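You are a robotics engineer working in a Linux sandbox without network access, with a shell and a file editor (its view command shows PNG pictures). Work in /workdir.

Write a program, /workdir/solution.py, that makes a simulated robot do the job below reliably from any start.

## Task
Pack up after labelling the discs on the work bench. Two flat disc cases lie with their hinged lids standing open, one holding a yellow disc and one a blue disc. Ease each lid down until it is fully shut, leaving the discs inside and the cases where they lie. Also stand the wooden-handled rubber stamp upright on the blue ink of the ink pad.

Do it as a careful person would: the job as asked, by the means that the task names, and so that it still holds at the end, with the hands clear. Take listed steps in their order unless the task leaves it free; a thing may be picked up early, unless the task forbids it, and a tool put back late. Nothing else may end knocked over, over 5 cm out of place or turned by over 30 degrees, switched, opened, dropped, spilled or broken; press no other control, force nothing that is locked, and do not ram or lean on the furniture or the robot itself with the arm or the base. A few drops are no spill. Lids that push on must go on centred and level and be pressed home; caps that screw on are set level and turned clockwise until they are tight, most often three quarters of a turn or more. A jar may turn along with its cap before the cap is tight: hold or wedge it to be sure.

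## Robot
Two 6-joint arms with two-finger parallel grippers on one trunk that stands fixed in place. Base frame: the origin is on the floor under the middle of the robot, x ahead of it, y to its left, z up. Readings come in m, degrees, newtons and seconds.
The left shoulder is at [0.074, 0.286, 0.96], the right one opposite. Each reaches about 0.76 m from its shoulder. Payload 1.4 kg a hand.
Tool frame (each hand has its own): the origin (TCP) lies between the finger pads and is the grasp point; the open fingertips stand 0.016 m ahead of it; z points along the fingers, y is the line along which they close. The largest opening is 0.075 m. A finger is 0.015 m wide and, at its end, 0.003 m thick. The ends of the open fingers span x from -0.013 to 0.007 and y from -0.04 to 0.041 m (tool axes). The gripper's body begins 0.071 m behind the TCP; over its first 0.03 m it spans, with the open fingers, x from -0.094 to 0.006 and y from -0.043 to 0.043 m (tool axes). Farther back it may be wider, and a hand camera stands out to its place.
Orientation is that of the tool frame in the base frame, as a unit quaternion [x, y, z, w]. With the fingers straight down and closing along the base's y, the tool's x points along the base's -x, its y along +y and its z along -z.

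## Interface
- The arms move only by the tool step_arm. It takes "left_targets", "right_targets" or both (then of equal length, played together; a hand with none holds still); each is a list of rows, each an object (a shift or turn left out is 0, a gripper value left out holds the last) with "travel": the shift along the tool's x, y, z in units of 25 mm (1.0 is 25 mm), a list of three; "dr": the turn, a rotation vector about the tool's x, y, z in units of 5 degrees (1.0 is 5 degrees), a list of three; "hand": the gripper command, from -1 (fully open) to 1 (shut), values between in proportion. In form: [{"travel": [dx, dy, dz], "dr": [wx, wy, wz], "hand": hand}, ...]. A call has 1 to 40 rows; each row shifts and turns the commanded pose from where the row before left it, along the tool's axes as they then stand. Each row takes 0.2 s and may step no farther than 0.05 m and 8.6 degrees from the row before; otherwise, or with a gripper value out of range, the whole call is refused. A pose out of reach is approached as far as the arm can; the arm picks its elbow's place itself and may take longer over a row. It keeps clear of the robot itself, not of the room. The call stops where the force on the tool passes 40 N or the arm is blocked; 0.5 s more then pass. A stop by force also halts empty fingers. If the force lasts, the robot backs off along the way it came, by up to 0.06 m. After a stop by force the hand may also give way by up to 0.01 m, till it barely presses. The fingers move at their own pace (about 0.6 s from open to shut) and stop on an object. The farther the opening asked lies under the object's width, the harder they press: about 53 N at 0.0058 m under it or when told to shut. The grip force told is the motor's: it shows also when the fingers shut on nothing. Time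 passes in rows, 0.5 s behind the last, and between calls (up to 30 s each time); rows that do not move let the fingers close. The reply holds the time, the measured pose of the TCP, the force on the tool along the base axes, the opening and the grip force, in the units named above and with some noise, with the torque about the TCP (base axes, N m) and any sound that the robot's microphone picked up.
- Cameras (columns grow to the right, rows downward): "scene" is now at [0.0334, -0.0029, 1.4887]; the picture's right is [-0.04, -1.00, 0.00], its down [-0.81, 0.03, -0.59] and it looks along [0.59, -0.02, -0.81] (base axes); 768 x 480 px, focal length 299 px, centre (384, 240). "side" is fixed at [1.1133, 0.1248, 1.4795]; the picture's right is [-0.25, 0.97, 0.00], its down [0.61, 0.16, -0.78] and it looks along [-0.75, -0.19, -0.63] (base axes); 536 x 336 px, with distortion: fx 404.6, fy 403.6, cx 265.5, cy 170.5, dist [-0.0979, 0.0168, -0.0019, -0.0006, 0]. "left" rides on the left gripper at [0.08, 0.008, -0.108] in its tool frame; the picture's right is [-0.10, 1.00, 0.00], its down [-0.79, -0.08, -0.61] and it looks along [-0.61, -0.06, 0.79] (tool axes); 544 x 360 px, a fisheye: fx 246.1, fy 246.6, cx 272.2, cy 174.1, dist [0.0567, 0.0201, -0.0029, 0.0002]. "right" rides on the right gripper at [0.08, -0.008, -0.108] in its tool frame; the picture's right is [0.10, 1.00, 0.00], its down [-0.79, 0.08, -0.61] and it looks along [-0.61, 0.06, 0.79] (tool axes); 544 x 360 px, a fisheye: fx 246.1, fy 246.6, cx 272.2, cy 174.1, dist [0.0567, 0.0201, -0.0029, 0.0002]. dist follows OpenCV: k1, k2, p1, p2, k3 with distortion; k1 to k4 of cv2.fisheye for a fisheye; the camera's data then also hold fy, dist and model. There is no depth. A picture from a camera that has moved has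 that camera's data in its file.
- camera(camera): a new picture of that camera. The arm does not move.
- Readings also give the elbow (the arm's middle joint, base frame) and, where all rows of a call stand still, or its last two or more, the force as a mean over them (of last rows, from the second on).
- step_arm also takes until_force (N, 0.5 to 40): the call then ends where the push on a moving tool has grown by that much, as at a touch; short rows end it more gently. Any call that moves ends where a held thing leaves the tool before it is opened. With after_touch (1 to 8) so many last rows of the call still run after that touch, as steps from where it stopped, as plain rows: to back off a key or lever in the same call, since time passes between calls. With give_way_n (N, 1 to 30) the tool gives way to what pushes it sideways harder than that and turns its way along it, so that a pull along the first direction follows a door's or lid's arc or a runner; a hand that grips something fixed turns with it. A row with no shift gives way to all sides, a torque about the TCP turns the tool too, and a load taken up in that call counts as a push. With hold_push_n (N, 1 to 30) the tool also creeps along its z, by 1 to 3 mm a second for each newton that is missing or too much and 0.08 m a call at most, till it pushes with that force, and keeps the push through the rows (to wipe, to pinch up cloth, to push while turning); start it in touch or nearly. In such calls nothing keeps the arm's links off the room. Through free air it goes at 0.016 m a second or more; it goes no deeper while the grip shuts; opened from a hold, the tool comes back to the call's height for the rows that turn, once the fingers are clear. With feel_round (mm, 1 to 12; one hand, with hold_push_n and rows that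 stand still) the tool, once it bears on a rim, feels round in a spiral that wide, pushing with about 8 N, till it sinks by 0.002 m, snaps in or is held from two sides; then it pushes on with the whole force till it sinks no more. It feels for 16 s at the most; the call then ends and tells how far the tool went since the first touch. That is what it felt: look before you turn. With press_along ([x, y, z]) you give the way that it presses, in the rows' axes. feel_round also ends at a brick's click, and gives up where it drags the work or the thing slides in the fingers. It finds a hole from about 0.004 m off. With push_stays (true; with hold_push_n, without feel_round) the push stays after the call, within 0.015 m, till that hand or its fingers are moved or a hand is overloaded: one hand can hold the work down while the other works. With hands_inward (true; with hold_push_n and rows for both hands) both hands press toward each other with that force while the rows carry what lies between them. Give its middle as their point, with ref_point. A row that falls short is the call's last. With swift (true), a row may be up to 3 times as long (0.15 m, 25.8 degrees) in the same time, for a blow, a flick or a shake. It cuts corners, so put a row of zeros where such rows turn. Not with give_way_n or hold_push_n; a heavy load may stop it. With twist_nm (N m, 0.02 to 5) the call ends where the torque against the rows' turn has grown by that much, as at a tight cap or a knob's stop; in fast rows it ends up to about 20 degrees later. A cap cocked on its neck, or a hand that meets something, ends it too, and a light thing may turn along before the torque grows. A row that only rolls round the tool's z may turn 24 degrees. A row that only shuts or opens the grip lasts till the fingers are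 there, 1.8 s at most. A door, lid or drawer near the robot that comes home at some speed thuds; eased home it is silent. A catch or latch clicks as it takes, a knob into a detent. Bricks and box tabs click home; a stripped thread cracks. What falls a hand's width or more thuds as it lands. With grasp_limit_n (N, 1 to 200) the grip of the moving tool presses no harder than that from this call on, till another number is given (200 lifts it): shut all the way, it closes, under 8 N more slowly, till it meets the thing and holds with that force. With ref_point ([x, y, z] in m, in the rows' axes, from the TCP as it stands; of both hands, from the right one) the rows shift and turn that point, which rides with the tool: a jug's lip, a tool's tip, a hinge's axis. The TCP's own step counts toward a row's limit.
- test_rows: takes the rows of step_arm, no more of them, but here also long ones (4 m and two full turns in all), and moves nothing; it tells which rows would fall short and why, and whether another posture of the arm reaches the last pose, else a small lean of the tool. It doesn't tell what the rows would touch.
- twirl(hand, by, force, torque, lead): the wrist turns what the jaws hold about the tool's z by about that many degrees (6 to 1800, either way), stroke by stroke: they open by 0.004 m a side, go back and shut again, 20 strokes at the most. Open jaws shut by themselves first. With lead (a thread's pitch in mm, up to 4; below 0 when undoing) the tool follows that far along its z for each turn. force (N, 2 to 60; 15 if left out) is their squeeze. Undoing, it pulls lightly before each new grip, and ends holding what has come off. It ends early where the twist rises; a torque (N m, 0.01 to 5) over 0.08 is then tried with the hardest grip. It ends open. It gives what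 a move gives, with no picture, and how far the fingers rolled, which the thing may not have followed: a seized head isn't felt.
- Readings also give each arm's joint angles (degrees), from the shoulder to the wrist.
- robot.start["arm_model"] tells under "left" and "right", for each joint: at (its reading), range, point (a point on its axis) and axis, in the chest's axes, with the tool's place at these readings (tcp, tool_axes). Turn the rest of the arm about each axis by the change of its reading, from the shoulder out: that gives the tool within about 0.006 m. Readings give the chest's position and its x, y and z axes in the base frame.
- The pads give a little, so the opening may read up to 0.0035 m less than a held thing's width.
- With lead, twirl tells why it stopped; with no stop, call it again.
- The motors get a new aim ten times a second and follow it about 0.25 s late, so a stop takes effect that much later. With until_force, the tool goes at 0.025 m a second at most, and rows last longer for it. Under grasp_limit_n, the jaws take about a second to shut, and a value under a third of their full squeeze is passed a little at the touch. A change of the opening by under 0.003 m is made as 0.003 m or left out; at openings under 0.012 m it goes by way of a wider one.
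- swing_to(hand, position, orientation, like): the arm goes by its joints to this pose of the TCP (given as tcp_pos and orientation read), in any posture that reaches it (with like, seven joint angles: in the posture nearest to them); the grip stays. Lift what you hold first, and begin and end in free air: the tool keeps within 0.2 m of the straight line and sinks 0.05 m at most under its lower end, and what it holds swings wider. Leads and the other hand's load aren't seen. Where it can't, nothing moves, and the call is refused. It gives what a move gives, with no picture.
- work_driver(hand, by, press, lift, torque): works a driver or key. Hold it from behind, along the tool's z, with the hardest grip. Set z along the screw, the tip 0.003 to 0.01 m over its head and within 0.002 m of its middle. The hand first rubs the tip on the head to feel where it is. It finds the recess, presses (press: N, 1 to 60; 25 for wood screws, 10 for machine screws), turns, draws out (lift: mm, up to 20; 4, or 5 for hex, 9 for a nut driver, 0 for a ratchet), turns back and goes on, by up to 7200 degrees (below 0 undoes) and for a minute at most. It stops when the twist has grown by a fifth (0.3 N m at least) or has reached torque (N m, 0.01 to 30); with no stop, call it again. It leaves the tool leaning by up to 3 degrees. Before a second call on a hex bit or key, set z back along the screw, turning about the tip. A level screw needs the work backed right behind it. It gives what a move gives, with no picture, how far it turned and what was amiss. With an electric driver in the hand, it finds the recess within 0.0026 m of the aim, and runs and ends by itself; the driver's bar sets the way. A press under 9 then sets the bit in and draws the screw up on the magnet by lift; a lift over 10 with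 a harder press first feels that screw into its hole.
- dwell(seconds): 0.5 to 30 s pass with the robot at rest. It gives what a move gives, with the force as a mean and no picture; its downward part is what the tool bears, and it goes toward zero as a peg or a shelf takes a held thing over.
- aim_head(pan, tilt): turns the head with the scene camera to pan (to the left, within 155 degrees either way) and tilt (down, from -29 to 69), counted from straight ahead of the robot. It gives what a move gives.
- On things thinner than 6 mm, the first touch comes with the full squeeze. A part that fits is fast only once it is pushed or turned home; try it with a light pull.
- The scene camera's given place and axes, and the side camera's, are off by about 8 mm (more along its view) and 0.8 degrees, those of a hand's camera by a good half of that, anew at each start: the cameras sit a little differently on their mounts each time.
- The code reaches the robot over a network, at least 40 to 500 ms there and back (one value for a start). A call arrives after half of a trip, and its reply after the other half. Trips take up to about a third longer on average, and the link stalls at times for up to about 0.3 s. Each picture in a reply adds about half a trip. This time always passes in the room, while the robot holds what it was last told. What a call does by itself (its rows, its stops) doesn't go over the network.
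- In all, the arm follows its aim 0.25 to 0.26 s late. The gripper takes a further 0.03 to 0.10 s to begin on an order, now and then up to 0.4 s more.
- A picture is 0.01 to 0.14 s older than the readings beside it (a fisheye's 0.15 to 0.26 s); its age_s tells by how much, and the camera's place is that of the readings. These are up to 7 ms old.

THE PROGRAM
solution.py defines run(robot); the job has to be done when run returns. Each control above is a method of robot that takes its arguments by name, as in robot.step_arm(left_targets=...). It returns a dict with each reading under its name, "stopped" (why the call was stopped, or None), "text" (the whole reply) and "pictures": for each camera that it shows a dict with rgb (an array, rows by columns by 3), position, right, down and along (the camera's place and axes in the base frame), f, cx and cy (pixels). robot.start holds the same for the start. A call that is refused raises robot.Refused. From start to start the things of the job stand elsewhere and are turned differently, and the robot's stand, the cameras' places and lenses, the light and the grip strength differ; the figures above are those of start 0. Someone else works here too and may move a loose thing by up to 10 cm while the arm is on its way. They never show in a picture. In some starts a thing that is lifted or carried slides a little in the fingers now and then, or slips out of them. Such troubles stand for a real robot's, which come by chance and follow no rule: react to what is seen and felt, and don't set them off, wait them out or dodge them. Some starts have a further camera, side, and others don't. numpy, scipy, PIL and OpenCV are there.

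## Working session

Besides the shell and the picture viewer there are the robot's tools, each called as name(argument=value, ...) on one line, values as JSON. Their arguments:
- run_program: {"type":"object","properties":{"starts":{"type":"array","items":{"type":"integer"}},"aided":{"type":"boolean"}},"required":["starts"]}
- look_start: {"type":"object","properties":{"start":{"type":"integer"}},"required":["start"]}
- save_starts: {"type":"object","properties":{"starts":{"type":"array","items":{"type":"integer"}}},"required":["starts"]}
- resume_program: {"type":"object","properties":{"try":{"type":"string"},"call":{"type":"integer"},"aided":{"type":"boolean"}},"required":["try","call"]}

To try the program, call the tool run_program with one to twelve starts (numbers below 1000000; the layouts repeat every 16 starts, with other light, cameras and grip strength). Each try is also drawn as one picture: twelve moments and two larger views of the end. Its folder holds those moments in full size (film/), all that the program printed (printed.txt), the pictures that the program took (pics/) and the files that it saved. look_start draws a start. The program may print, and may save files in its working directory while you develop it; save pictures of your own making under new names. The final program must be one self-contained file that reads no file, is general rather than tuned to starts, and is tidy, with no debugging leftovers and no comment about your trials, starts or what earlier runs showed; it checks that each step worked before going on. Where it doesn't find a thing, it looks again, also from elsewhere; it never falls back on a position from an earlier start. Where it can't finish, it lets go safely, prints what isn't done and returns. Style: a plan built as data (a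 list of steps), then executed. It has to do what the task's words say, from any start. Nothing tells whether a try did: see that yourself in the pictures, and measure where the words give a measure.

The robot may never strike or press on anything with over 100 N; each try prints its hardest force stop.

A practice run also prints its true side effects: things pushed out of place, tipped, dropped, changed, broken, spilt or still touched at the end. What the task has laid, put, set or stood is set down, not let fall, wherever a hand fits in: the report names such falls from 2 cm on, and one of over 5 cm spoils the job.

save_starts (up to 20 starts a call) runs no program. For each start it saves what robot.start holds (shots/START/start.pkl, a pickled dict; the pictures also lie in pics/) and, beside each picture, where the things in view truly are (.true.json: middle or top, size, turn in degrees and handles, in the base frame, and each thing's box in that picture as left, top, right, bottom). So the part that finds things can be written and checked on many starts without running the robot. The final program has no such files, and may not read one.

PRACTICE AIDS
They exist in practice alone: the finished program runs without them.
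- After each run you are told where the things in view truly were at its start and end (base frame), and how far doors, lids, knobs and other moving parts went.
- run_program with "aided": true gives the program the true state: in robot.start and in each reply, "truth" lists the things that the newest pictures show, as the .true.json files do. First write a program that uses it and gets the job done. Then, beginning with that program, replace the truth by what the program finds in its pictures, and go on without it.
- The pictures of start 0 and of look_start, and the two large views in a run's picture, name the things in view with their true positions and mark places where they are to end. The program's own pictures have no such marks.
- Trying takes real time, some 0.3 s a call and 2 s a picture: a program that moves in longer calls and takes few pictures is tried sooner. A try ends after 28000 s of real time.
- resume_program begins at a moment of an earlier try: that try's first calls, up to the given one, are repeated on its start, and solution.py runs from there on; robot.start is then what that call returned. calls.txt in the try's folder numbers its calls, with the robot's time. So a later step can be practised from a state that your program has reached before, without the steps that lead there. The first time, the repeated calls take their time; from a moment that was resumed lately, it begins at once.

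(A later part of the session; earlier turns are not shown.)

View /workdir/pics/a.png

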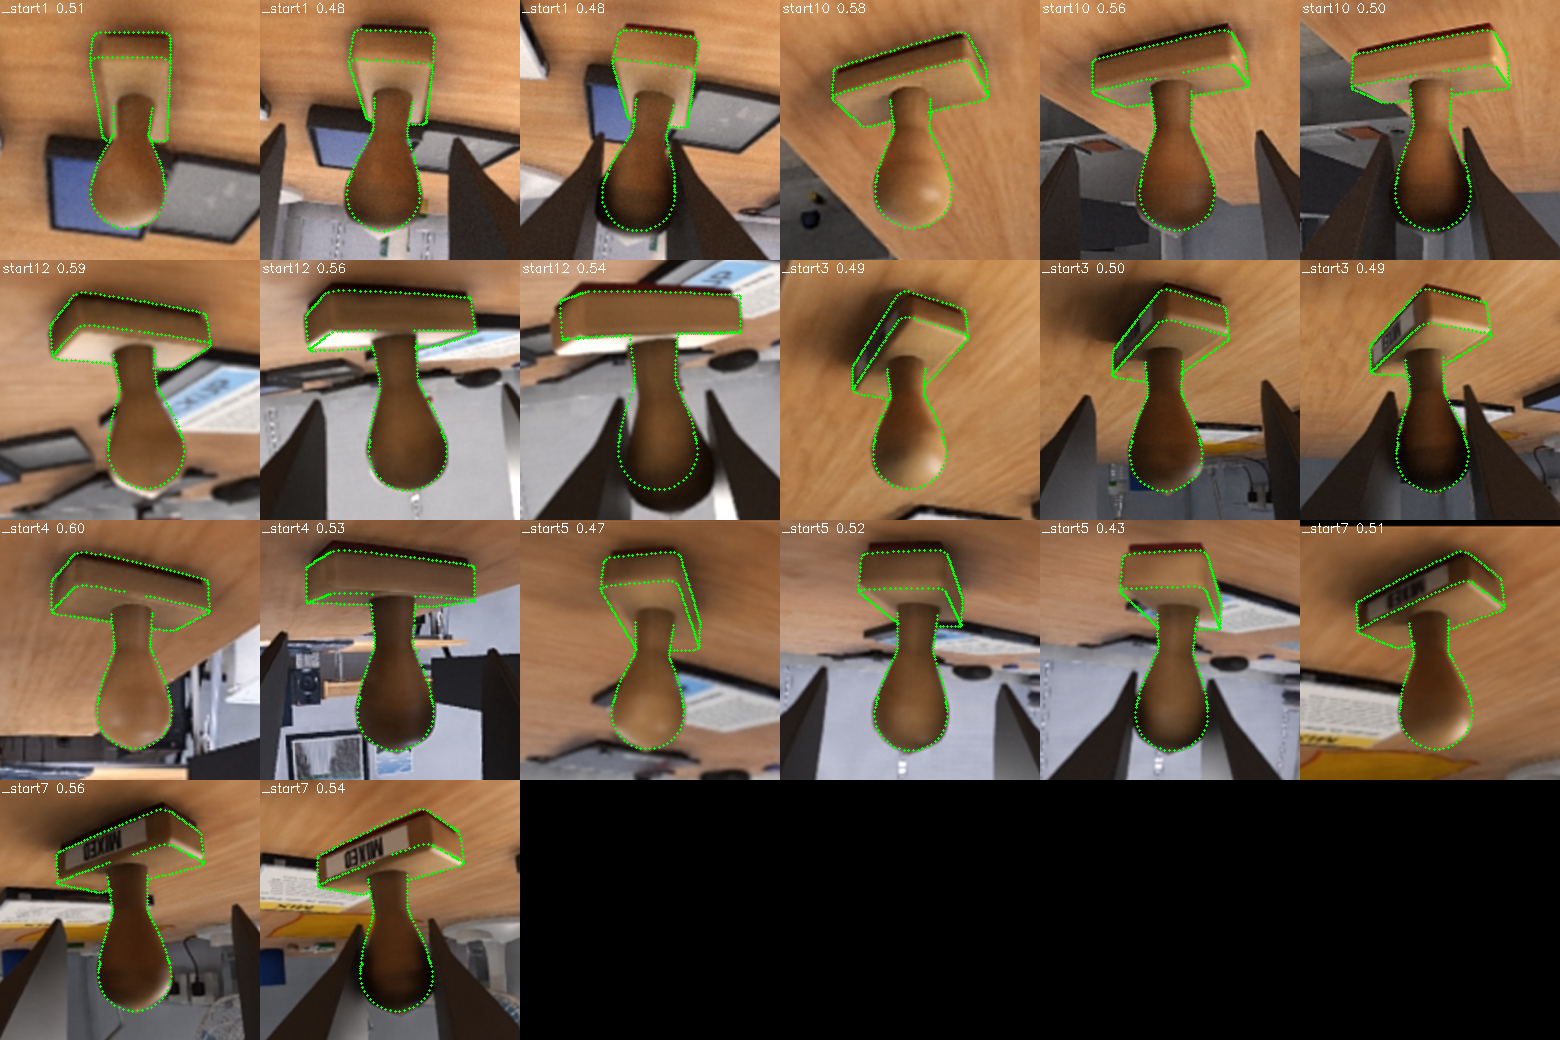

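```bash
cd /workdir && ls && wc -l src/*.py && cat src/a_head.py src/b_vision.py
```

```text
crops.py
data.py
exlib.py
geo.py
kin.py
mont.py
pics
runs
shots
showlog.py
solution.py
src
start0
summ.py
t_kin.py
t_plan.py
v1.py
vt.py
  102 src/a_head.py
    3 src/b_stub.py
  315 src/b_vision.py
  171 src/c_arm.py
   74 src/d_plan.py
   54 src/e_aided.py
   19 src/e_exp.py
   20 src/x_log.py
  758 total
"""Shut the two disc cases and stand the rubber stamp on the ink of the ink pad.

Poses are 4 x 4 matrices in the base frame; lengths are in metres, angles in degrees.
Things are found by fitting their outlines to pictures: roughly with the head camera, then
closely with the camera of the hand that works on them.
"""
import math
from collections import namedtuple

import cv2
import numpy as np
from scipy.spatial.transform import Rotation

BENCH_Z = 0.76
WORK_AREA = ((0.20, 0.84), (-0.42, 0.42))

# A case's frame lies on the bench under the middle of its disc, y pointing away from the hinge.
DISC_RADIUS, DISC_Z = 0.060, 0.005
CASE_BOX = ((-0.0625, -0.079, 0.0), (0.0625, 0.063, 0.012))
HINGE_Y, HINGE_Z, LID_LENGTH, LID_OPEN = -0.066, 0.010, 0.129, 100.0

# The ink's frame lies in the middle of the ink, x along its long side.
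INK_HALF, INK_Z = (0.048, 0.029), 0.014
PAD_BOX = ((-0.055, -0.108, -INK_Z), (0.055, 0.108, 0.002))

# The stamp's frame lies in the middle of its sole, x along the block, z up the handle.
BLOCK_HALF, BLOCK_Z = (0.031, 0.016), (0.003, 0.017)
KNOB_Z, KNOB_WIDTH, STAMP_HEIGHT = 0.061, 0.030, 0.078
STAMP_BOX = ((-0.031, -0.016, 0.0), (0.031, 0.016, STAMP_HEIGHT))


class Setback(Exception):
    """An attempt at a step cannot go on."""


# ---------------------------------------------------------------- geometry

def shift(x=0.0, y=0.0, z=0.0):
    """Pure translation; arrays give a stack of poses."""
    offsets = np.stack(np.broadcast_arrays(x, y, z), -1)
    poses = np.broadcast_to(np.eye(4), offsets.shape[:-1] + (4, 4)).copy()
    poses[..., :3, 3] = offsets
    return poses


def turn(axis, angle):
    """Pure rotation about the axis "x", "y" or "z"; an array gives a stack of poses."""
    angle = np.radians(angle)
    i, j = {"x": (1, 2), "y": (2, 0), "z": (0, 1)}[axis]
    poses = np.broadcast_to(np.eye(4), angle.shape + (4, 4)).copy()
    poses[..., i, i] = poses[..., j, j] = np.cos(angle)
    poses[..., j, i], poses[..., i, j] = np.sin(angle), -np.sin(angle)
    return poses


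def place(pose):
    return pose[..., :3, 3]


def heading(pose):
    return math.degrees(math.atan2(pose[1, 0], pose[0, 0]))


def lean(pose):
    return math.degrees(math.acos(np.clip(pose[2, 2], -1.0, 1.0)))


def wrap(angle, period=360.0):
    return (angle + period / 2) % period - period / 2


def carry(pose, points):
    """Points given in the pose's frame, expressed in the base frame."""
    return points @ np.swapaxes(pose[..., :3, :3], -1, -2) + pose[..., None, :3, 3]


def level(pose):
    return shift(*place(pose)) @ turn("z", heading(pose))


def apart(a, b):
    """Horizontal distance between two poses."""
    return float(np.linalg.norm((place(a) - place(b))[:2]))


def between(start, end, step, swing):
    """Poses that lead straight from start to end in steps of at most that length and angle."""
    twist = Rotation.from_matrix(start[:3, :3].T @ end[:3, :3]).as_rotvec()
    way = place(end) - place(start)
    count = max(1, math.ceil(max(np.linalg.norm(way) / step,
                                 np.degrees(np.linalg.norm(twist)) / swing) - 1e-6))
    share = np.arange(1, count + 1)[:, None] / count
    poses = shift(*(place(start) + share * way).T)
    poses[:, :3, :3] = start[:3, :3] @ Rotation.from_rotvec(share * twist).as_matrix()
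    return poses


def pointing(azimuth, tilt):
    """Tool orientation: jaws level, fingers tilted from straight down toward the azimuth."""
    return turn("z", azimuth) @ turn("y", 180.0 - np.asarray(tilt, float))


# ---------------------------------------------------------------- pictures

BINS = 24


def ramp(value, low, high):
    return np.clip((value - low) / (high - low), 0.0, 1.0)


class Picture:
    """A picture with its lens, and maps of the evidence for edges of each kind and direction."""

    def __init__(self, data):
        self.rgb = np.asarray(data["rgb"], np.float32)
        self.height, self.width = self.rgb.shape[:2]
        self.eye = np.array(data["position"], float)
        self.axes = np.array([data["right"], data["down"], data["along"]], float)
        self.focal = np.array([data["f"], data.get("fy", data["f"])], float)
        self.centre = np.array([data["cx"], data["cy"]], float)
        self.fisheye = data.get("model") == "fisheye"
        dist = np.r_[data.get("dist", []), np.zeros(5)]
        self.dist = dist[:4] if self.fisheye else dist[[0, 1, 4]]
        self.maps = {}

    def radius(self, angle):
        """Distance from the picture's centre, in focal lengths, of a ray this far off axis."""
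        r = angle if self.fisheye else np.tan(np.minimum(angle, 1.2))
        return r * (1 + sum(k * r ** (2 * i + 2) for i, k in enumerate(self.dist)))

    def project(self, points):
        local = (points - self.eye) @ self.axes.T
        off = np.maximum(np.hypot(local[..., 0], local[..., 1]), 1e-9)
        scale = self.radius(np.arctan2(off, local[..., 2])) / off
        return self.centre + self.focal * local[..., :2] * scale[..., None]

    def ray(self, pixel):
        flat = (np.asarray(pixel, float) - self.centre) / self.focal
        off = max(np.linalg.norm(flat), 1e-9)
        angles = np.linspace(0, 1.5 if self.fisheye else 1.1, 600)
        angle = np.interp(off, np.maximum.accumulate(self.radius(angles)), angles)
        return np.r_[flat / off * math.sin(angle), math.cos(angle)] @ self.axes

    def shows(self, points, border=0):
        pixels = self.project(points)
        return ((pixels >= border) & (pixels <= (self.width - 1 - border, self.height - 1 - border))).all(-1)

    def colours(self, points):
        u, v = np.clip(np.rint(self.project(points)), 0, (self.width - 1, self.height - 1)).astype(int).T
        return self.rgb[v, u]

    def evidence(self, cue):
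        """For each outward direction, how much each pixel looks like an edge of this kind."""
        if cue not in self.maps:
            smooth = cv2.GaussianBlur(self.rgb, (0, 0), 0.8)
            red, green, blue = np.moveaxis(smooth, -1, 0)
            inside = None
            if cue == "ink":
                layers = 5 * np.sqrt(np.maximum(blue - np.maximum(red, green), 0) + 25)[..., None]
                inside = ramp((blue - np.maximum(red, green)) / (blue + 25), 0.1, 0.22)
            elif cue == "bright":
                layers = 3 * np.sqrt(smooth.max(-1, keepdims=True) + 10)
            else:
                layers = 20 * np.log(smooth + 20)
            if cue == "wood":
                inside = (ramp((red - blue) / (red + blue + 20), 0.05, 0.15)
                          * ramp((red - green) / np.maximum(red - blue, 1), 0.12, 0.24)
                          * ramp((green - blue) / np.maximum(red - blue, 1), 0.1, 0.25))
            self.maps[cue] = edge_maps(layers, inside, signed=cue in ("ink", "bright"))
        return self.maps[cue]

    def blank(self, cue, points):
        """Ignore this kind of edge on and around the hull of the points."""
        mask = np.zeros((self.height, self.width), np.uint8)
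        cv2.fillConvexPoly(mask, cv2.convexHull(np.rint(self.project(points)).astype(np.int32)), 1)
        self.evidence(cue)[:, cv2.dilate(mask, np.ones((7, 7), np.uint8)) > 0] = 0


def edge_maps(layers, inside, signed):
    """Edge strength by direction, levelled to the local contrast and gated by the inner colour."""
    height, width = layers.shape[:2]
    dx, dy = (cv2.Sobel(layers, cv2.CV_32F, *order, scale=1 / 8).reshape(layers.shape) for order in ((1, 0), (0, 1)))
    xx, xy, yy = (dx * dx).mean(-1), (dx * dy).mean(-1), (dy * dy).mean(-1)
    contrast = np.sqrt(cv2.GaussianBlur(xx + yy, (0, 0), 1.6) + 0.5) * 1.35
    maps = np.empty((BINS, height, width), np.float32)
    for k in range(BINS):
        c, s = math.cos(2 * math.pi * k / BINS), math.sin(2 * math.pi * k / BINS)
        across = np.sqrt(np.maximum(c * c * xx + 2 * c * s * xy + s * s * yy, 0))
        along = np.sqrt(np.maximum(s * s * xx - 2 * c * s * xy + c * c * yy, 0))
        if signed:
            across = -(c * dx + s * dy)[..., 0]
        maps[k] = np.clip((across - 0.8 * along) / contrast, 0, None)
        if inside is not None:
            maps[k] *= cv2.warpAffine(inside, np.float32([[1, 0, 2 * c], [0, 1, 2 * s]]), (width, height))
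    return maps


# ---------------------------------------------------------------- outlines of the things

# Samples along edges in a thing's own frame: each with its outward normal across the line of
# sight and the length that it stands for.
Outline = namedtuple("Outline", "points normals lengths")
Model = namedtuple("Model", "outline cue middle")


def joined(*outlines):
    return Outline(*(np.concatenate(part) for part in zip(*outlines)))


def kept(outline, keep):
    return Outline(*(part[keep] for part in outline))


def lines(starts, ends, middle, eye, spacing):
    """Outline of straight edges whose outer side faces away from the middle."""
    counts = np.ceil(np.linalg.norm(ends - starts, axis=1) / spacing).astype(int)
    edge = np.repeat(np.arange(len(counts)), counts)
    pieces = ((ends - starts) / counts[:, None])[edge]
    points = starts[edge] + (np.arange(len(edge)) - (np.cumsum(counts) - counts)[edge] + 0.5)[:, None] * pieces
    sight = points - eye
    normals = np.cross(pieces, sight / np.linalg.norm(sight, axis=1, keepdims=True))
    lengths = np.linalg.norm(normals, axis=1) + 1e-9
    outward = np.sign(np.sum(normals * (points - middle), 1))
    return Outline(points, normals * (outward / lengths)[:, None], lengths)


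def loop(corners, eye, spacing):
    corners = np.asarray(corners, float)
    return lines(corners, np.roll(corners, -1, 0), corners.mean(0), eye, spacing)


def rectangle(x, y, z):
    return np.array([(x[0], y[0], z), (x[1], y[0], z), (x[1], y[1], z), (x[0], y[1], z)], float)


def prism(plan, low, high, eye, spacing):
    """Silhouette and level creases of an upright prism on a convex, anticlockwise plan."""
    under, over = (np.c_[plan, np.full(len(plan), z)] for z in (low, high))
    run = np.roll(plan, -1, 0) - plan
    facing = run[:, 1] * (eye[0] - plan[:, 0]) - run[:, 0] * (eye[1] - plan[:, 1]) > 0
    lower, upper, posts = facing | (eye[2] < low), facing | (eye[2] > high), facing != np.roll(facing, 1)
    return lines(np.r_[under[lower], over[upper], under[posts]],
                 np.r_[np.roll(under, -1, 0)[lower], np.roll(over, -1, 0)[upper], over[posts]],
                 (under + over).mean(0) / 2, eye, spacing)


def behind_box(points, eye, low, high):
    sight = eye - points
    sight[sight == 0] = 1e-9
    near, far = (np.asarray(low) - points) / sight, (np.asarray(high) - points) / sight
    return np.maximum(np.minimum(near, far).max(1), 0) < np.minimum(np.maximum(near, far).min(1), 1)


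HANDLE_Z = np.array([0.017, 0.022, 0.027, 0.032, 0.036, 0.040, 0.044, 0.048, 0.052, 0.056, 0.0615])
HANDLE_R = np.array([0.0088, 0.0084, 0.008, 0.0076, 0.0078, 0.009, 0.0105, 0.012, 0.0134, 0.0146, 0.0155])
BLOCK_PLAN = np.array([(0.031, 0.0135), (0.0285, 0.016), (-0.0285, 0.016), (-0.031, 0.0135),
                       (-0.031, -0.0135), (-0.0285, -0.016), (0.0285, -0.016), (0.031, -0.0135)])


def stamp_outline(eye):
    """The block as a prism, the handle as the envelope of balls along its axis."""
    spacing = max(0.002, np.linalg.norm(eye) / 250)
    centres = np.outer(HANDLE_Z, (0, 0, 1))
    sight = centres[-1] - eye
    first = np.cross(sight, (0, 1e-6, 1))
    second = np.cross(first, sight)
    first, second = first / np.linalg.norm(first), second / np.linalg.norm(second)
    angles = np.linspace(0, 2 * np.pi, int(2 * np.pi * HANDLE_R[-1] / spacing), endpoint=False)
    spokes = np.outer(np.cos(angles), first) + np.outer(np.sin(angles), second)
    knob = Outline(centres[-1] + HANDLE_R[-1] * spokes, spokes, np.full(len(spokes), spacing))
    slope = np.clip(np.gradient(HANDLE_R, HANDLE_Z) / max(second[2], 1e-3), -0.9, 0.9)[:, None]
    flanks = [centres + HANDLE_R[:, None] * (side * np.sqrt(1 - slope ** 2) * first - slope * second)
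              for side in (-1, 1)]
    parts = [lines(flank[:-1], flank[1:], centres[5], eye, spacing) for flank in flanks]
    outline = joined(knob, *parts, prism(BLOCK_PLAN, *BLOCK_Z, eye, spacing))
    rays = outline.points - eye
    rays /= np.linalg.norm(rays, axis=1, keepdims=True)
    misses = np.linalg.norm(np.cross(rays[:, None], centres - eye), axis=-1)
    covered = (misses < HANDLE_R - 0.0007).any(1) & ((outline.points[:, 2] > BLOCK_Z[1]) | (eye[2] > BLOCK_Z[1]))
    return kept(outline, ~covered & ~behind_box(outline.points, eye, (-0.029, -0.014, 0.004), (0.029, 0.014, 0.016)))


def ink_outline(eye):
    x, y = INK_HALF
    return loop(rectangle((-x, x), (-y, y), 0), eye, max(0.003, np.linalg.norm(eye) / 200))


def disc_outline(eye):
    angles = np.linspace(0, 2 * np.pi, 60, endpoint=False)
    return loop(np.c_[DISC_RADIUS * np.cos(angles), DISC_RADIUS * np.sin(angles), np.full(60, DISC_Z)], eye, 1.0)


def open_case_outline(eye):
    """Tray and disc, as far as the standing lid leaves them in sight, and the lid."""
    (x0, y0, _), (x1, y1, _) = CASE_BOX
    spacing = max(0.004, np.linalg.norm(eye) / 150)
    lid = shift(0, HINGE_Y, HINGE_Z) @ turn("x", LID_OPEN)
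    flat = joined(prism(rectangle((x0, x1), (y0, y1), 0)[:, :2], 0.0, 0.008, eye, spacing), disc_outline(eye))
    from_lid = np.linalg.inv(lid)
    hidden = behind_box(carry(from_lid, flat.points), carry(from_lid, eye[None])[0],
                        (x0, 0.004, -0.001), (x1, LID_LENGTH, 0.001))
    return joined(kept(flat, ~hidden), loop(carry(lid, rectangle((-0.06, 0.06), (0.005, 0.125), 0)), eye, spacing))


STAMP = Model(stamp_outline, "wood", (0.0, 0.0, 0.035))
INK = Model(ink_outline, "ink", (0.0, 0.0, 0.0))
DISC = Model(disc_outline, "bright", (0.0, 0.0, DISC_Z))
OPEN_CASE = Model(open_case_outline, "plain", (0.0, -0.04, 0.03))


# ---------------------------------------------------------------- fitting outlines to pictures

Match = namedtuple("Match", "score pose")


def trace(picture, model, pose):
    """The outline at a pose: base-frame points, pixels, pixel normals, direction bins, weights."""
    outline = model.outline(carry(np.linalg.inv(pose), picture.eye[None])[0])
    points = carry(pose, outline.points)
    pixels = picture.project(points)
    normals = picture.project(points + 1e-4 * outline.normals @ pose[:3, :3].T) - pixels
    normals /= np.linalg.norm(normals, axis=1, keepdims=True) + 1e-12
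    bins = np.rint(np.arctan2(normals[:, 1], normals[:, 0]) * BINS / (2 * np.pi)).astype(int) % BINS
    return points, pixels, normals, bins, outline.lengths / outline.lengths.sum()


def slide(picture, model, seeds, reach, on_bench, slop=1, count=4):
    """The best matches among the seed poses, each slid over the picture by up to reach metres."""
    kernel, pad = np.ones((2 * slop + 1,) * 2, np.uint8), 160
    maps = np.array([np.pad(cv2.blur(cv2.dilate(layer, kernel), (3, 3)), pad)
                     for layer in picture.evidence(model.cue)])
    matches = []
    for seed in seeds:
        middle = place(seed @ shift(*model.middle))
        distance = np.linalg.norm(middle - picture.eye)
        span = int(min(pad // 2, reach * picture.focal[0] / distance + 1))
        if not picture.shows(middle, -span):
            continue
        _, pixels, _, bins, weights = trace(picture, model, seed)
        scores = np.zeros((2 * span + 1, 2 * span + 1), np.float32)
        corners = np.rint(pixels).astype(int) + pad - span
        usable = ((corners >= 0) & (corners + 2 * span < maps.shape[:0:-1])).all(1)
        for (u, v), k, weight in zip(corners[usable], bins[usable], weights[usable].astype(np.float32)):
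            scores += weight * maps[k, v:v + 2 * span + 1, u:u + 2 * span + 1]
        v, u = np.unravel_index(scores.argmax(), scores.shape)
        ray = picture.ray(picture.project(middle) + (u - span, v - span))
        if on_bench:
            distance = (middle[2] - picture.eye[2]) / min(ray[2], -0.05)
        matches.append(Match(float(scores[v, u]), shift(*(picture.eye + distance * ray - middle)) @ seed))
    return sorted(matches, key=lambda match: -match.score)[:count]


def refine(picture, model, pose, prior, freedom):
    """Polish a match by random search on the edge evidence across its outline.

    freedom holds how far the pose may be from the prior one: three shifts and three turns.
    """
    rng = np.random.default_rng(0)
    maps = picture.evidence(model.cue)
    freedom = np.r_[freedom[:3], np.radians(freedom[3:])] + 1e-7
    offsets = np.arange(-12, 12.01, 0.25)
    for softness in (1.5, 0.6, 0.25):
        middle = place(pose @ shift(*model.middle))
        points, pixels, normals, bins, weights = trace(picture, model, pose)
        u, v = np.moveaxis(pixels[:, None] + offsets[:, None] * normals[:, None], -1, 0)
        rows = np.clip(v, 0, picture.height - 1) + bins[:, None] * picture.height
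        profiles = cv2.remap(maps.reshape(-1, picture.width), u.astype(np.float32), rows.astype(np.float32),
                             cv2.INTER_LINEAR) * ((v >= 0) & (v < picture.height)).astype(np.float32)
        profiles = cv2.GaussianBlur(profiles, (33, 1), softness * 4)
        motions = [np.broadcast_to(axis, points.shape) for axis in np.eye(3)]
        motions += [np.cross(axis, points - middle) for axis in np.eye(3)]
        rates = np.array([np.sum((picture.project(points + 1e-4 * motion) - pixels) * normals, 1) * 1e4
                          for motion in motions])
        astray = np.r_[middle - place(prior @ shift(*model.middle)),
                       Rotation.from_matrix(pose[:3, :3] @ prior[:3, :3].T).as_rotvec()]
        best = np.zeros(6)
        spread = np.linalg.inv((rates * weights) @ rates.T / (1.2 * softness) ** 2 + np.diag(freedom ** -2.0))
        for _ in range(7):
            trials = best + rng.standard_normal((400, 6)) @ np.linalg.cholesky(spread).T
            trials[0] = best
            columns = np.clip(np.rint((trials @ rates + 12) * 4).astype(int), 0, len(offsets) - 1)
            scores = profiles[np.arange(len(points)), columns] @ weights
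            order = np.argsort(0.004 * (((trials + astray) / freedom) ** 2).sum(1) - scores)
            best, score = trials[order[0]], float(scores[order[0]])
            spread = 0.3 * spread + 0.7 * np.cov(trials[order[:40]].T)
        change = shift(*(middle + best[:3]))
        change[:3, :3] = Rotation.from_rotvec(best[3:]).as_matrix()
        pose = change @ shift(*-middle) @ pose
    return Match(score, pose)


ON_BENCH = (0.05, 0.05, 0.0, 0.0, 0.0, 30.0)


def search_bench(picture, model, attitudes, cell, count=6):
    """Matches anywhere in the work area for a thing resting in one of these attitudes."""
    (x0, x1), (y0, y1) = WORK_AREA
    seeds = [shift(x, y, BENCH_Z) @ attitude for x in np.arange(x0 + cell / 2, x1, cell)
             for y in np.arange(y0 + cell / 2, y1, cell) for attitude in attitudes]
    matches = [refine(picture, model, match.pose, match.pose, ON_BENCH)
               for match in slide(picture, model, seeds, 0.55 * cell, True, count=count)]
    return sorted(matches, key=lambda match: -match.score)


def search_near(picture, model, expected, reach, turns=(0,), tilt=4.0):
    """The best match, free in all six ways, around where a hand camera should see the thing."""
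    middle = place(expected @ shift(*model.middle))
    sight = (middle - picture.eye) / np.linalg.norm(middle - picture.eye)
    seeds = [shift(*(depth * sight + middle)) @ turn("z", angle) @ shift(*-middle) @ expected
             for depth in np.linspace(-reach, reach, 1 + 2 * round(reach / 0.012)) for angle in turns]
    freedom = (reach, reach, reach, tilt, tilt, 6.0 + max(turns))
    matches = [refine(picture, model, match.pose, expected, freedom)
               for match in slide(picture, model, seeds, reach, False, slop=2)]
    return max(matches, key=lambda match: match.score, default=Match(0.0, expected))
```

```bash
cd /workdir && cat src/c_arm.py src/d_plan.py
```

```text
# ---------------------------------------------------------------- the arms

UPPER_ARM, FOREARM, FOREARM_BEND, WRIST_LINK = 0.264, 0.2522, 13.76, 0.074
SHOULDER_OUT, SHOULDER_Z, TOOL_FROM_WRIST = 0.02, 0.96, (0.044, 0.0, 0.166)
# The elbow is kept well bent: a nearly straight arm holds its height badly.
JOINT_RANGE = np.array([(-140, 140), (-88, 118), (36, 175), (-88, 88), (-88, 88), (-118, 118)], float)
TRUNK = (np.eye(4), ((-0.2, -0.45, 0.0), (0.165, 0.45, 0.852)))
FULL_OPENING, FINGERTIP, TRAVEL_Z = 0.075, 0.016, 1.0


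def hand_spheres(opening):
    """Spheres (x, y, z, radius) in the tool frame that cover fingers, body and camera."""
    half = opening / 2
    spheres = [(0.087, 0, -0.118, 0.020), (0.055, 0, -0.125, 0.012), (0.02, 0, -0.125, 0.012),
               (-0.044, 0, -0.13, 0.036), (-0.044, 0, -0.18, 0.04), (-0.044, 0, -0.24, 0.05)]
    for side in (-1, 1):
        spheres += [(-0.002, side * (half + 0.002), 0.012, 0.004),
                    (-0.004, side * (half + 0.004), -0.005, 0.008),
                    (-0.010, side * (half + 0.007), -0.028, 0.013),
                    (-0.008, side * (half + 0.010), -0.055, 0.014),
                    (-0.045, side * (half + 0.008), -0.055, 0.014)]
        spheres += [(x, side * 0.034, -0.087, 0.018) for x in (-0.008, -0.044, -0.08)]
    return np.array(spheres, float)


def clearance(tools, opening, obstacles):
    """Least distance from the hand, at each tool pose, to the bench and to (pose, box) pairs."""
    spheres = hand_spheres(opening)
    centres = carry(tools, spheres[:, :3])
    room = centres[..., 2] - BENCH_Z
    for pose, (low, high) in [TRUNK, *obstacles]:
        local = carry(np.linalg.inv(pose), centres)
        room = np.minimum(room, np.linalg.norm(local - np.clip(local, low, high), axis=-1))
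    return (room - spheres[:, 3]).min(-1)


class Link:
    """The robot's controls, with its newest readings and the sounds that it has heard."""

    def __init__(self, robot):
        self.robot, self.readings, self.sounds = robot, dict(robot.start), []
        self.cameras = set(robot.start["pictures"])

    def call(self, control, **arguments):
        try:
            reply = getattr(self.robot, control)(**arguments)
        except self.robot.Refused as refusal:
            raise Setback(f"{control} was refused: {refusal}") from refusal
        self.readings.update(reply)
        if reply.get("heard"):
            self.sounds.append(str(reply["heard"]))
        return reply

    def picture(self, camera):
        return Picture(self.call("camera", camera=camera)["pictures"][camera])


class Arm:
    """One arm: its kinematics, the pose that it was last told (aim) and its moves."""

    def __init__(self, link, side):
        self.link, self.side = link, side
        sign = 1 if side == "left" else -1
        self.mount = np.array([0.06, 0.3 * sign, SHOULDER_Z])
        self.rest = shift(0.24, 0.45 * sign, 1.02) @ pointing(25 * sign, 12)
        self.aim = self.pose

    @property
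    def pose(self):
        pose = shift(*self.link.readings[f"{self.side}_tcp_pos"])
        pose[:3, :3] = Rotation.from_quat(self.link.readings[f"{self.side}_orientation"]).as_matrix()
        return pose

    @property
    def gap(self):
        return self.link.readings[f"{self.side}_finger_gap"]

    def joints(self, tools):
        """Joint angles for tool poses; the elbow is straight where a pose lies out of reach."""
        wrist = place(tools @ shift(*-np.array(TOOL_FROM_WRIST))) - self.mount
        yaw = np.degrees(np.arctan2(wrist[..., 1], wrist[..., 0]))
        m = turn("z", -yaw) @ tools @ turn("y", -90)
        pitch = np.arctan2(-m[..., 2, 0], m[..., 0, 0])
        sway = np.arcsin(np.clip(m[..., 1, 0], -1, 1))
        roll = np.arctan2(-m[..., 1, 2], m[..., 1, 1])
        out = np.hypot(wrist[..., 0], wrist[..., 1]) - SHOULDER_OUT - WRIST_LINK * np.cos(pitch)
        up = wrist[..., 2] + WRIST_LINK * np.sin(pitch)
        fold = np.arccos(np.clip((out ** 2 + up ** 2 - UPPER_ARM ** 2 - FOREARM ** 2)
                                 / (2 * UPPER_ARM * FOREARM), -1, 1))
        shoulder = np.degrees(np.arctan2(out, up) - np.arctan2(FOREARM * np.sin(fold),
                                                               UPPER_ARM + FOREARM * np.cos(fold)))
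        elbow = np.degrees(fold) + FOREARM_BEND
        return np.stack([yaw, shoulder, elbow, wrap(np.degrees(pitch) + 90 - shoulder - elbow),
                         np.degrees(sway), np.degrees(roll)], -1)

    def tools(self, joints):
        """Tool poses for joint angles."""
        yaw, shoulder, elbow, pitch, sway, roll = np.moveaxis(joints, -1, 0)
        return (shift(*self.mount) @ turn("z", yaw) @ shift(x=SHOULDER_OUT) @ turn("y", shoulder)
                @ shift(z=UPPER_ARM) @ turn("y", elbow - FOREARM_BEND) @ shift(z=FOREARM)
                @ turn("y", pitch + FOREARM_BEND - 90) @ shift(x=WRIST_LINK) @ turn("z", sway)
                @ turn("x", roll) @ turn("y", 90) @ shift(*TOOL_FROM_WRIST))

    def slack(self, tools):
        """How far the tightest joint stays from its limit at each tool pose."""
        joints = self.joints(tools)
        spare = np.minimum(joints - JOINT_RANGE[:, 0], JOINT_RANGE[:, 1] - joints)
        return (spare * (1, 1, 1, 1, 0.7, 1)).min(-1)

    def follow(self, poses, step=0.03, swing=6.0, opening=None, **options):
        """Lead the aim through the poses; tells why the arm was stopped, or None."""
        path = [self.aim]
        for pose in poses:
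            path.extend(between(path[-1], pose, step, swing))
        for first in range(0, len(path) - 1, 40):
            part, rows = path[first:first + 41], []
            for before, after in zip(part, part[1:]):
                change = np.linalg.inv(before) @ after
                twist = Rotation.from_matrix(change[:3, :3]).as_rotvec(degrees=True)
                rows.append({"travel": (place(change) / 0.025).tolist(), "dr": (twist / 5).tolist()})
                if opening is not None:
                    rows[-1]["hand"] = 1 - 2 * opening / FULL_OPENING
            stopped = self.link.call("step_arm", **{f"{self.side}_targets": rows}, **options)["stopped"]
            self.aim = part[-1]
            if not stopped and np.linalg.norm(place(self.pose) - place(self.aim)) > 0.04:
                stopped = "it fell short"
            if stopped:
                self.aim = self.pose
                return stopped
        return None

    def move(self, poses, **options):
        stopped = self.follow(poses, **options)
        if stopped:
            raise Setback(f"the {self.side} arm was stopped: {stopped}")

    def reach(self, target, tolerance=0.002, step=0.012, rounds=3):
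        """Bring the measured pose to the target, aiming past it by what the soft joints lag."""
        self.move([target, target], step=step, swing=4.0)
        for _ in range(rounds):
            miss = place(target) - place(self.pose)
            if np.linalg.norm(miss) < tolerance:
                break
            aim = shift(*np.clip(place(self.aim) + miss - place(target), -0.018, 0.018)) @ target
            self.move([aim, aim], step=step)

    def grip(self, opening, rows=4, **options):
        self.move([self.aim] * rows, opening=opening, **options)

    def overhead(self, pose):
        """A pose at travelling height over this one, drawn in as far as the reach needs."""
        inward = (self.mount - place(pose))[:2]
        share = np.linspace(0, 0.4, 21)
        raised = shift(share * inward[0], share * inward[1], max(0.0, TRAVEL_Z - pose[2, 3])) @ pose
        slack = self.slack(raised)
        return raised[np.argmax(slack >= min(12.0, slack.max()))]

    def travel(self, target, opening=None):
        """Rise, swing over by the joints and come down to the target."""
        start, end = self.overhead(self.aim), self.overhead(target)
        first, last = self.joints(start), self.joints(end)
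        share = np.linspace(0, 1, 2 + int(np.abs(last - first).max() / 5))[1:-1, None]
        arc = self.tools(first + share * (last - first))
        arc[:, 2, 3] = np.maximum(arc[:, 2, 3], TRAVEL_Z)
        self.move([start, *arc, end, target], step=0.04, swing=8.0, opening=opening)

    def park(self):
        if np.linalg.norm(place(self.aim) - place(self.rest)) > 0.02:
            self.travel(self.rest)


# ---------------------------------------------------------------- choosing the moves

PUSH_RADIUS, PUSH_END, CARRY_HEIGHT, STAND_OFF = 0.098, 13.0, 0.034, 0.075
KNOB_IN_TOOL = (-0.005, 0.0, -0.003)

Push = namedtuple("Push", "arm attitude")
Transfer = namedtuple("Transfer", "arm grasp target cost")


def push_path(case, attitude):
    """Tool poses that take the shut fingertips from behind the lid along its arc."""
    angles = np.radians(np.linspace(90, PUSH_END, 12))
    y = HINGE_Y + np.r_[-0.07, PUSH_RADIUS * np.cos(angles)]
    z = HINGE_Z + np.r_[PUSH_RADIUS, PUSH_RADIUS * np.sin(angles)]
    tips = place(case @ shift(0, y, z))
    return shift(*tips.T) @ attitude[..., None, :, :] @ shift(z=-FINGERTIP)


def plan_push(arms, case, obstacles):
    """The arm and tool attitude that follow the lid's arc with most room to spare."""
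    azimuth, tilt = (grid.ravel() for grid in np.meshgrid(np.arange(-180, 180, 5), np.arange(15, 61, 5)))
    attitudes = pointing(azimuth, tilt)
    paths = push_path(case, attitudes)
    lean_in = attitudes[:, :3, 2] @ case[:3, 1]
    room = clearance(paths, 0.0, obstacles).min(-1)
    options = []
    for arm in arms:
        slack = arm.slack(np.concatenate([shift(z=0.06) @ paths[:, :1], paths], 1)).min(-1)
        cost = (np.maximum(0, 16 - slack) / 8 + np.maximum(0, 0.025 - room) / 0.008
                + np.abs(lean_in - 0.25) * 3 + tilt / 60)
        cost[(slack < 3) | (room < 0.008) | (lean_in < -0.1)] = np.inf
        options.append((cost.min(), Push(arm, attitudes[cost.argmin()])))
    cost, push = min(options, key=lambda option: option[0])
    if not np.isfinite(cost):
        raise Setback("no hand can follow the lid's arc")
    return push


def backed_off(tool, distance):
    """The tool drawn back along its fingers, and raised a little."""
    return shift(z=0.3 * distance) @ tool @ shift(z=-distance)


def at_height(stamp, height):
    return shift(z=BENCH_Z + height - stamp[2, 3]) @ stamp


def grasps():
    """Tool poses in the stamp's frame that pinch the knob across, with their tilts."""
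    around, tilt = (grid.ravel() for grid in np.meshgrid(np.arange(0, 360, 4), np.arange(20, 67, 3)))
    return shift(z=KNOB_Z) @ pointing(around, tilt) @ shift(*-np.array(KNOB_IN_TOOL)), tilt


def plan_transfer(arms, stamp, targets, obstacles):
    """The easiest (arm, grasp, target) that takes the stamp to one of the (pose, cost) targets."""
    grasp, tilt = grasps()
    best = None
    for arm in arms:
        def strain(pose):
            tool = pose @ grasp
            tools = np.stack([tool, backed_off(tool, STAND_OFF), at_height(pose, CARRY_HEIGHT + 0.01) @ grasp], 1)
            slack = arm.slack(tools).min(-1)
            room = clearance(tools[:, :2], FULL_OPENING, obstacles).min(-1)
            cost = (np.maximum(0, 25 - slack) / 12) ** 2 + (np.maximum(0, 0.025 - room) / 0.01) ** 2
            return np.where((slack < 3) | (room < 0.004), np.inf, cost)

        at_start = strain(stamp) + ((tilt - 45) / 30) ** 2
        for target, extra in targets:
            cost = at_start + strain(target) + extra
            if np.isfinite(cost.min()) and (best is None or cost.min() < best.cost):
                best = Transfer(arm, grasp[cost.argmin()], target, float(cost.min()))
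    return best
```

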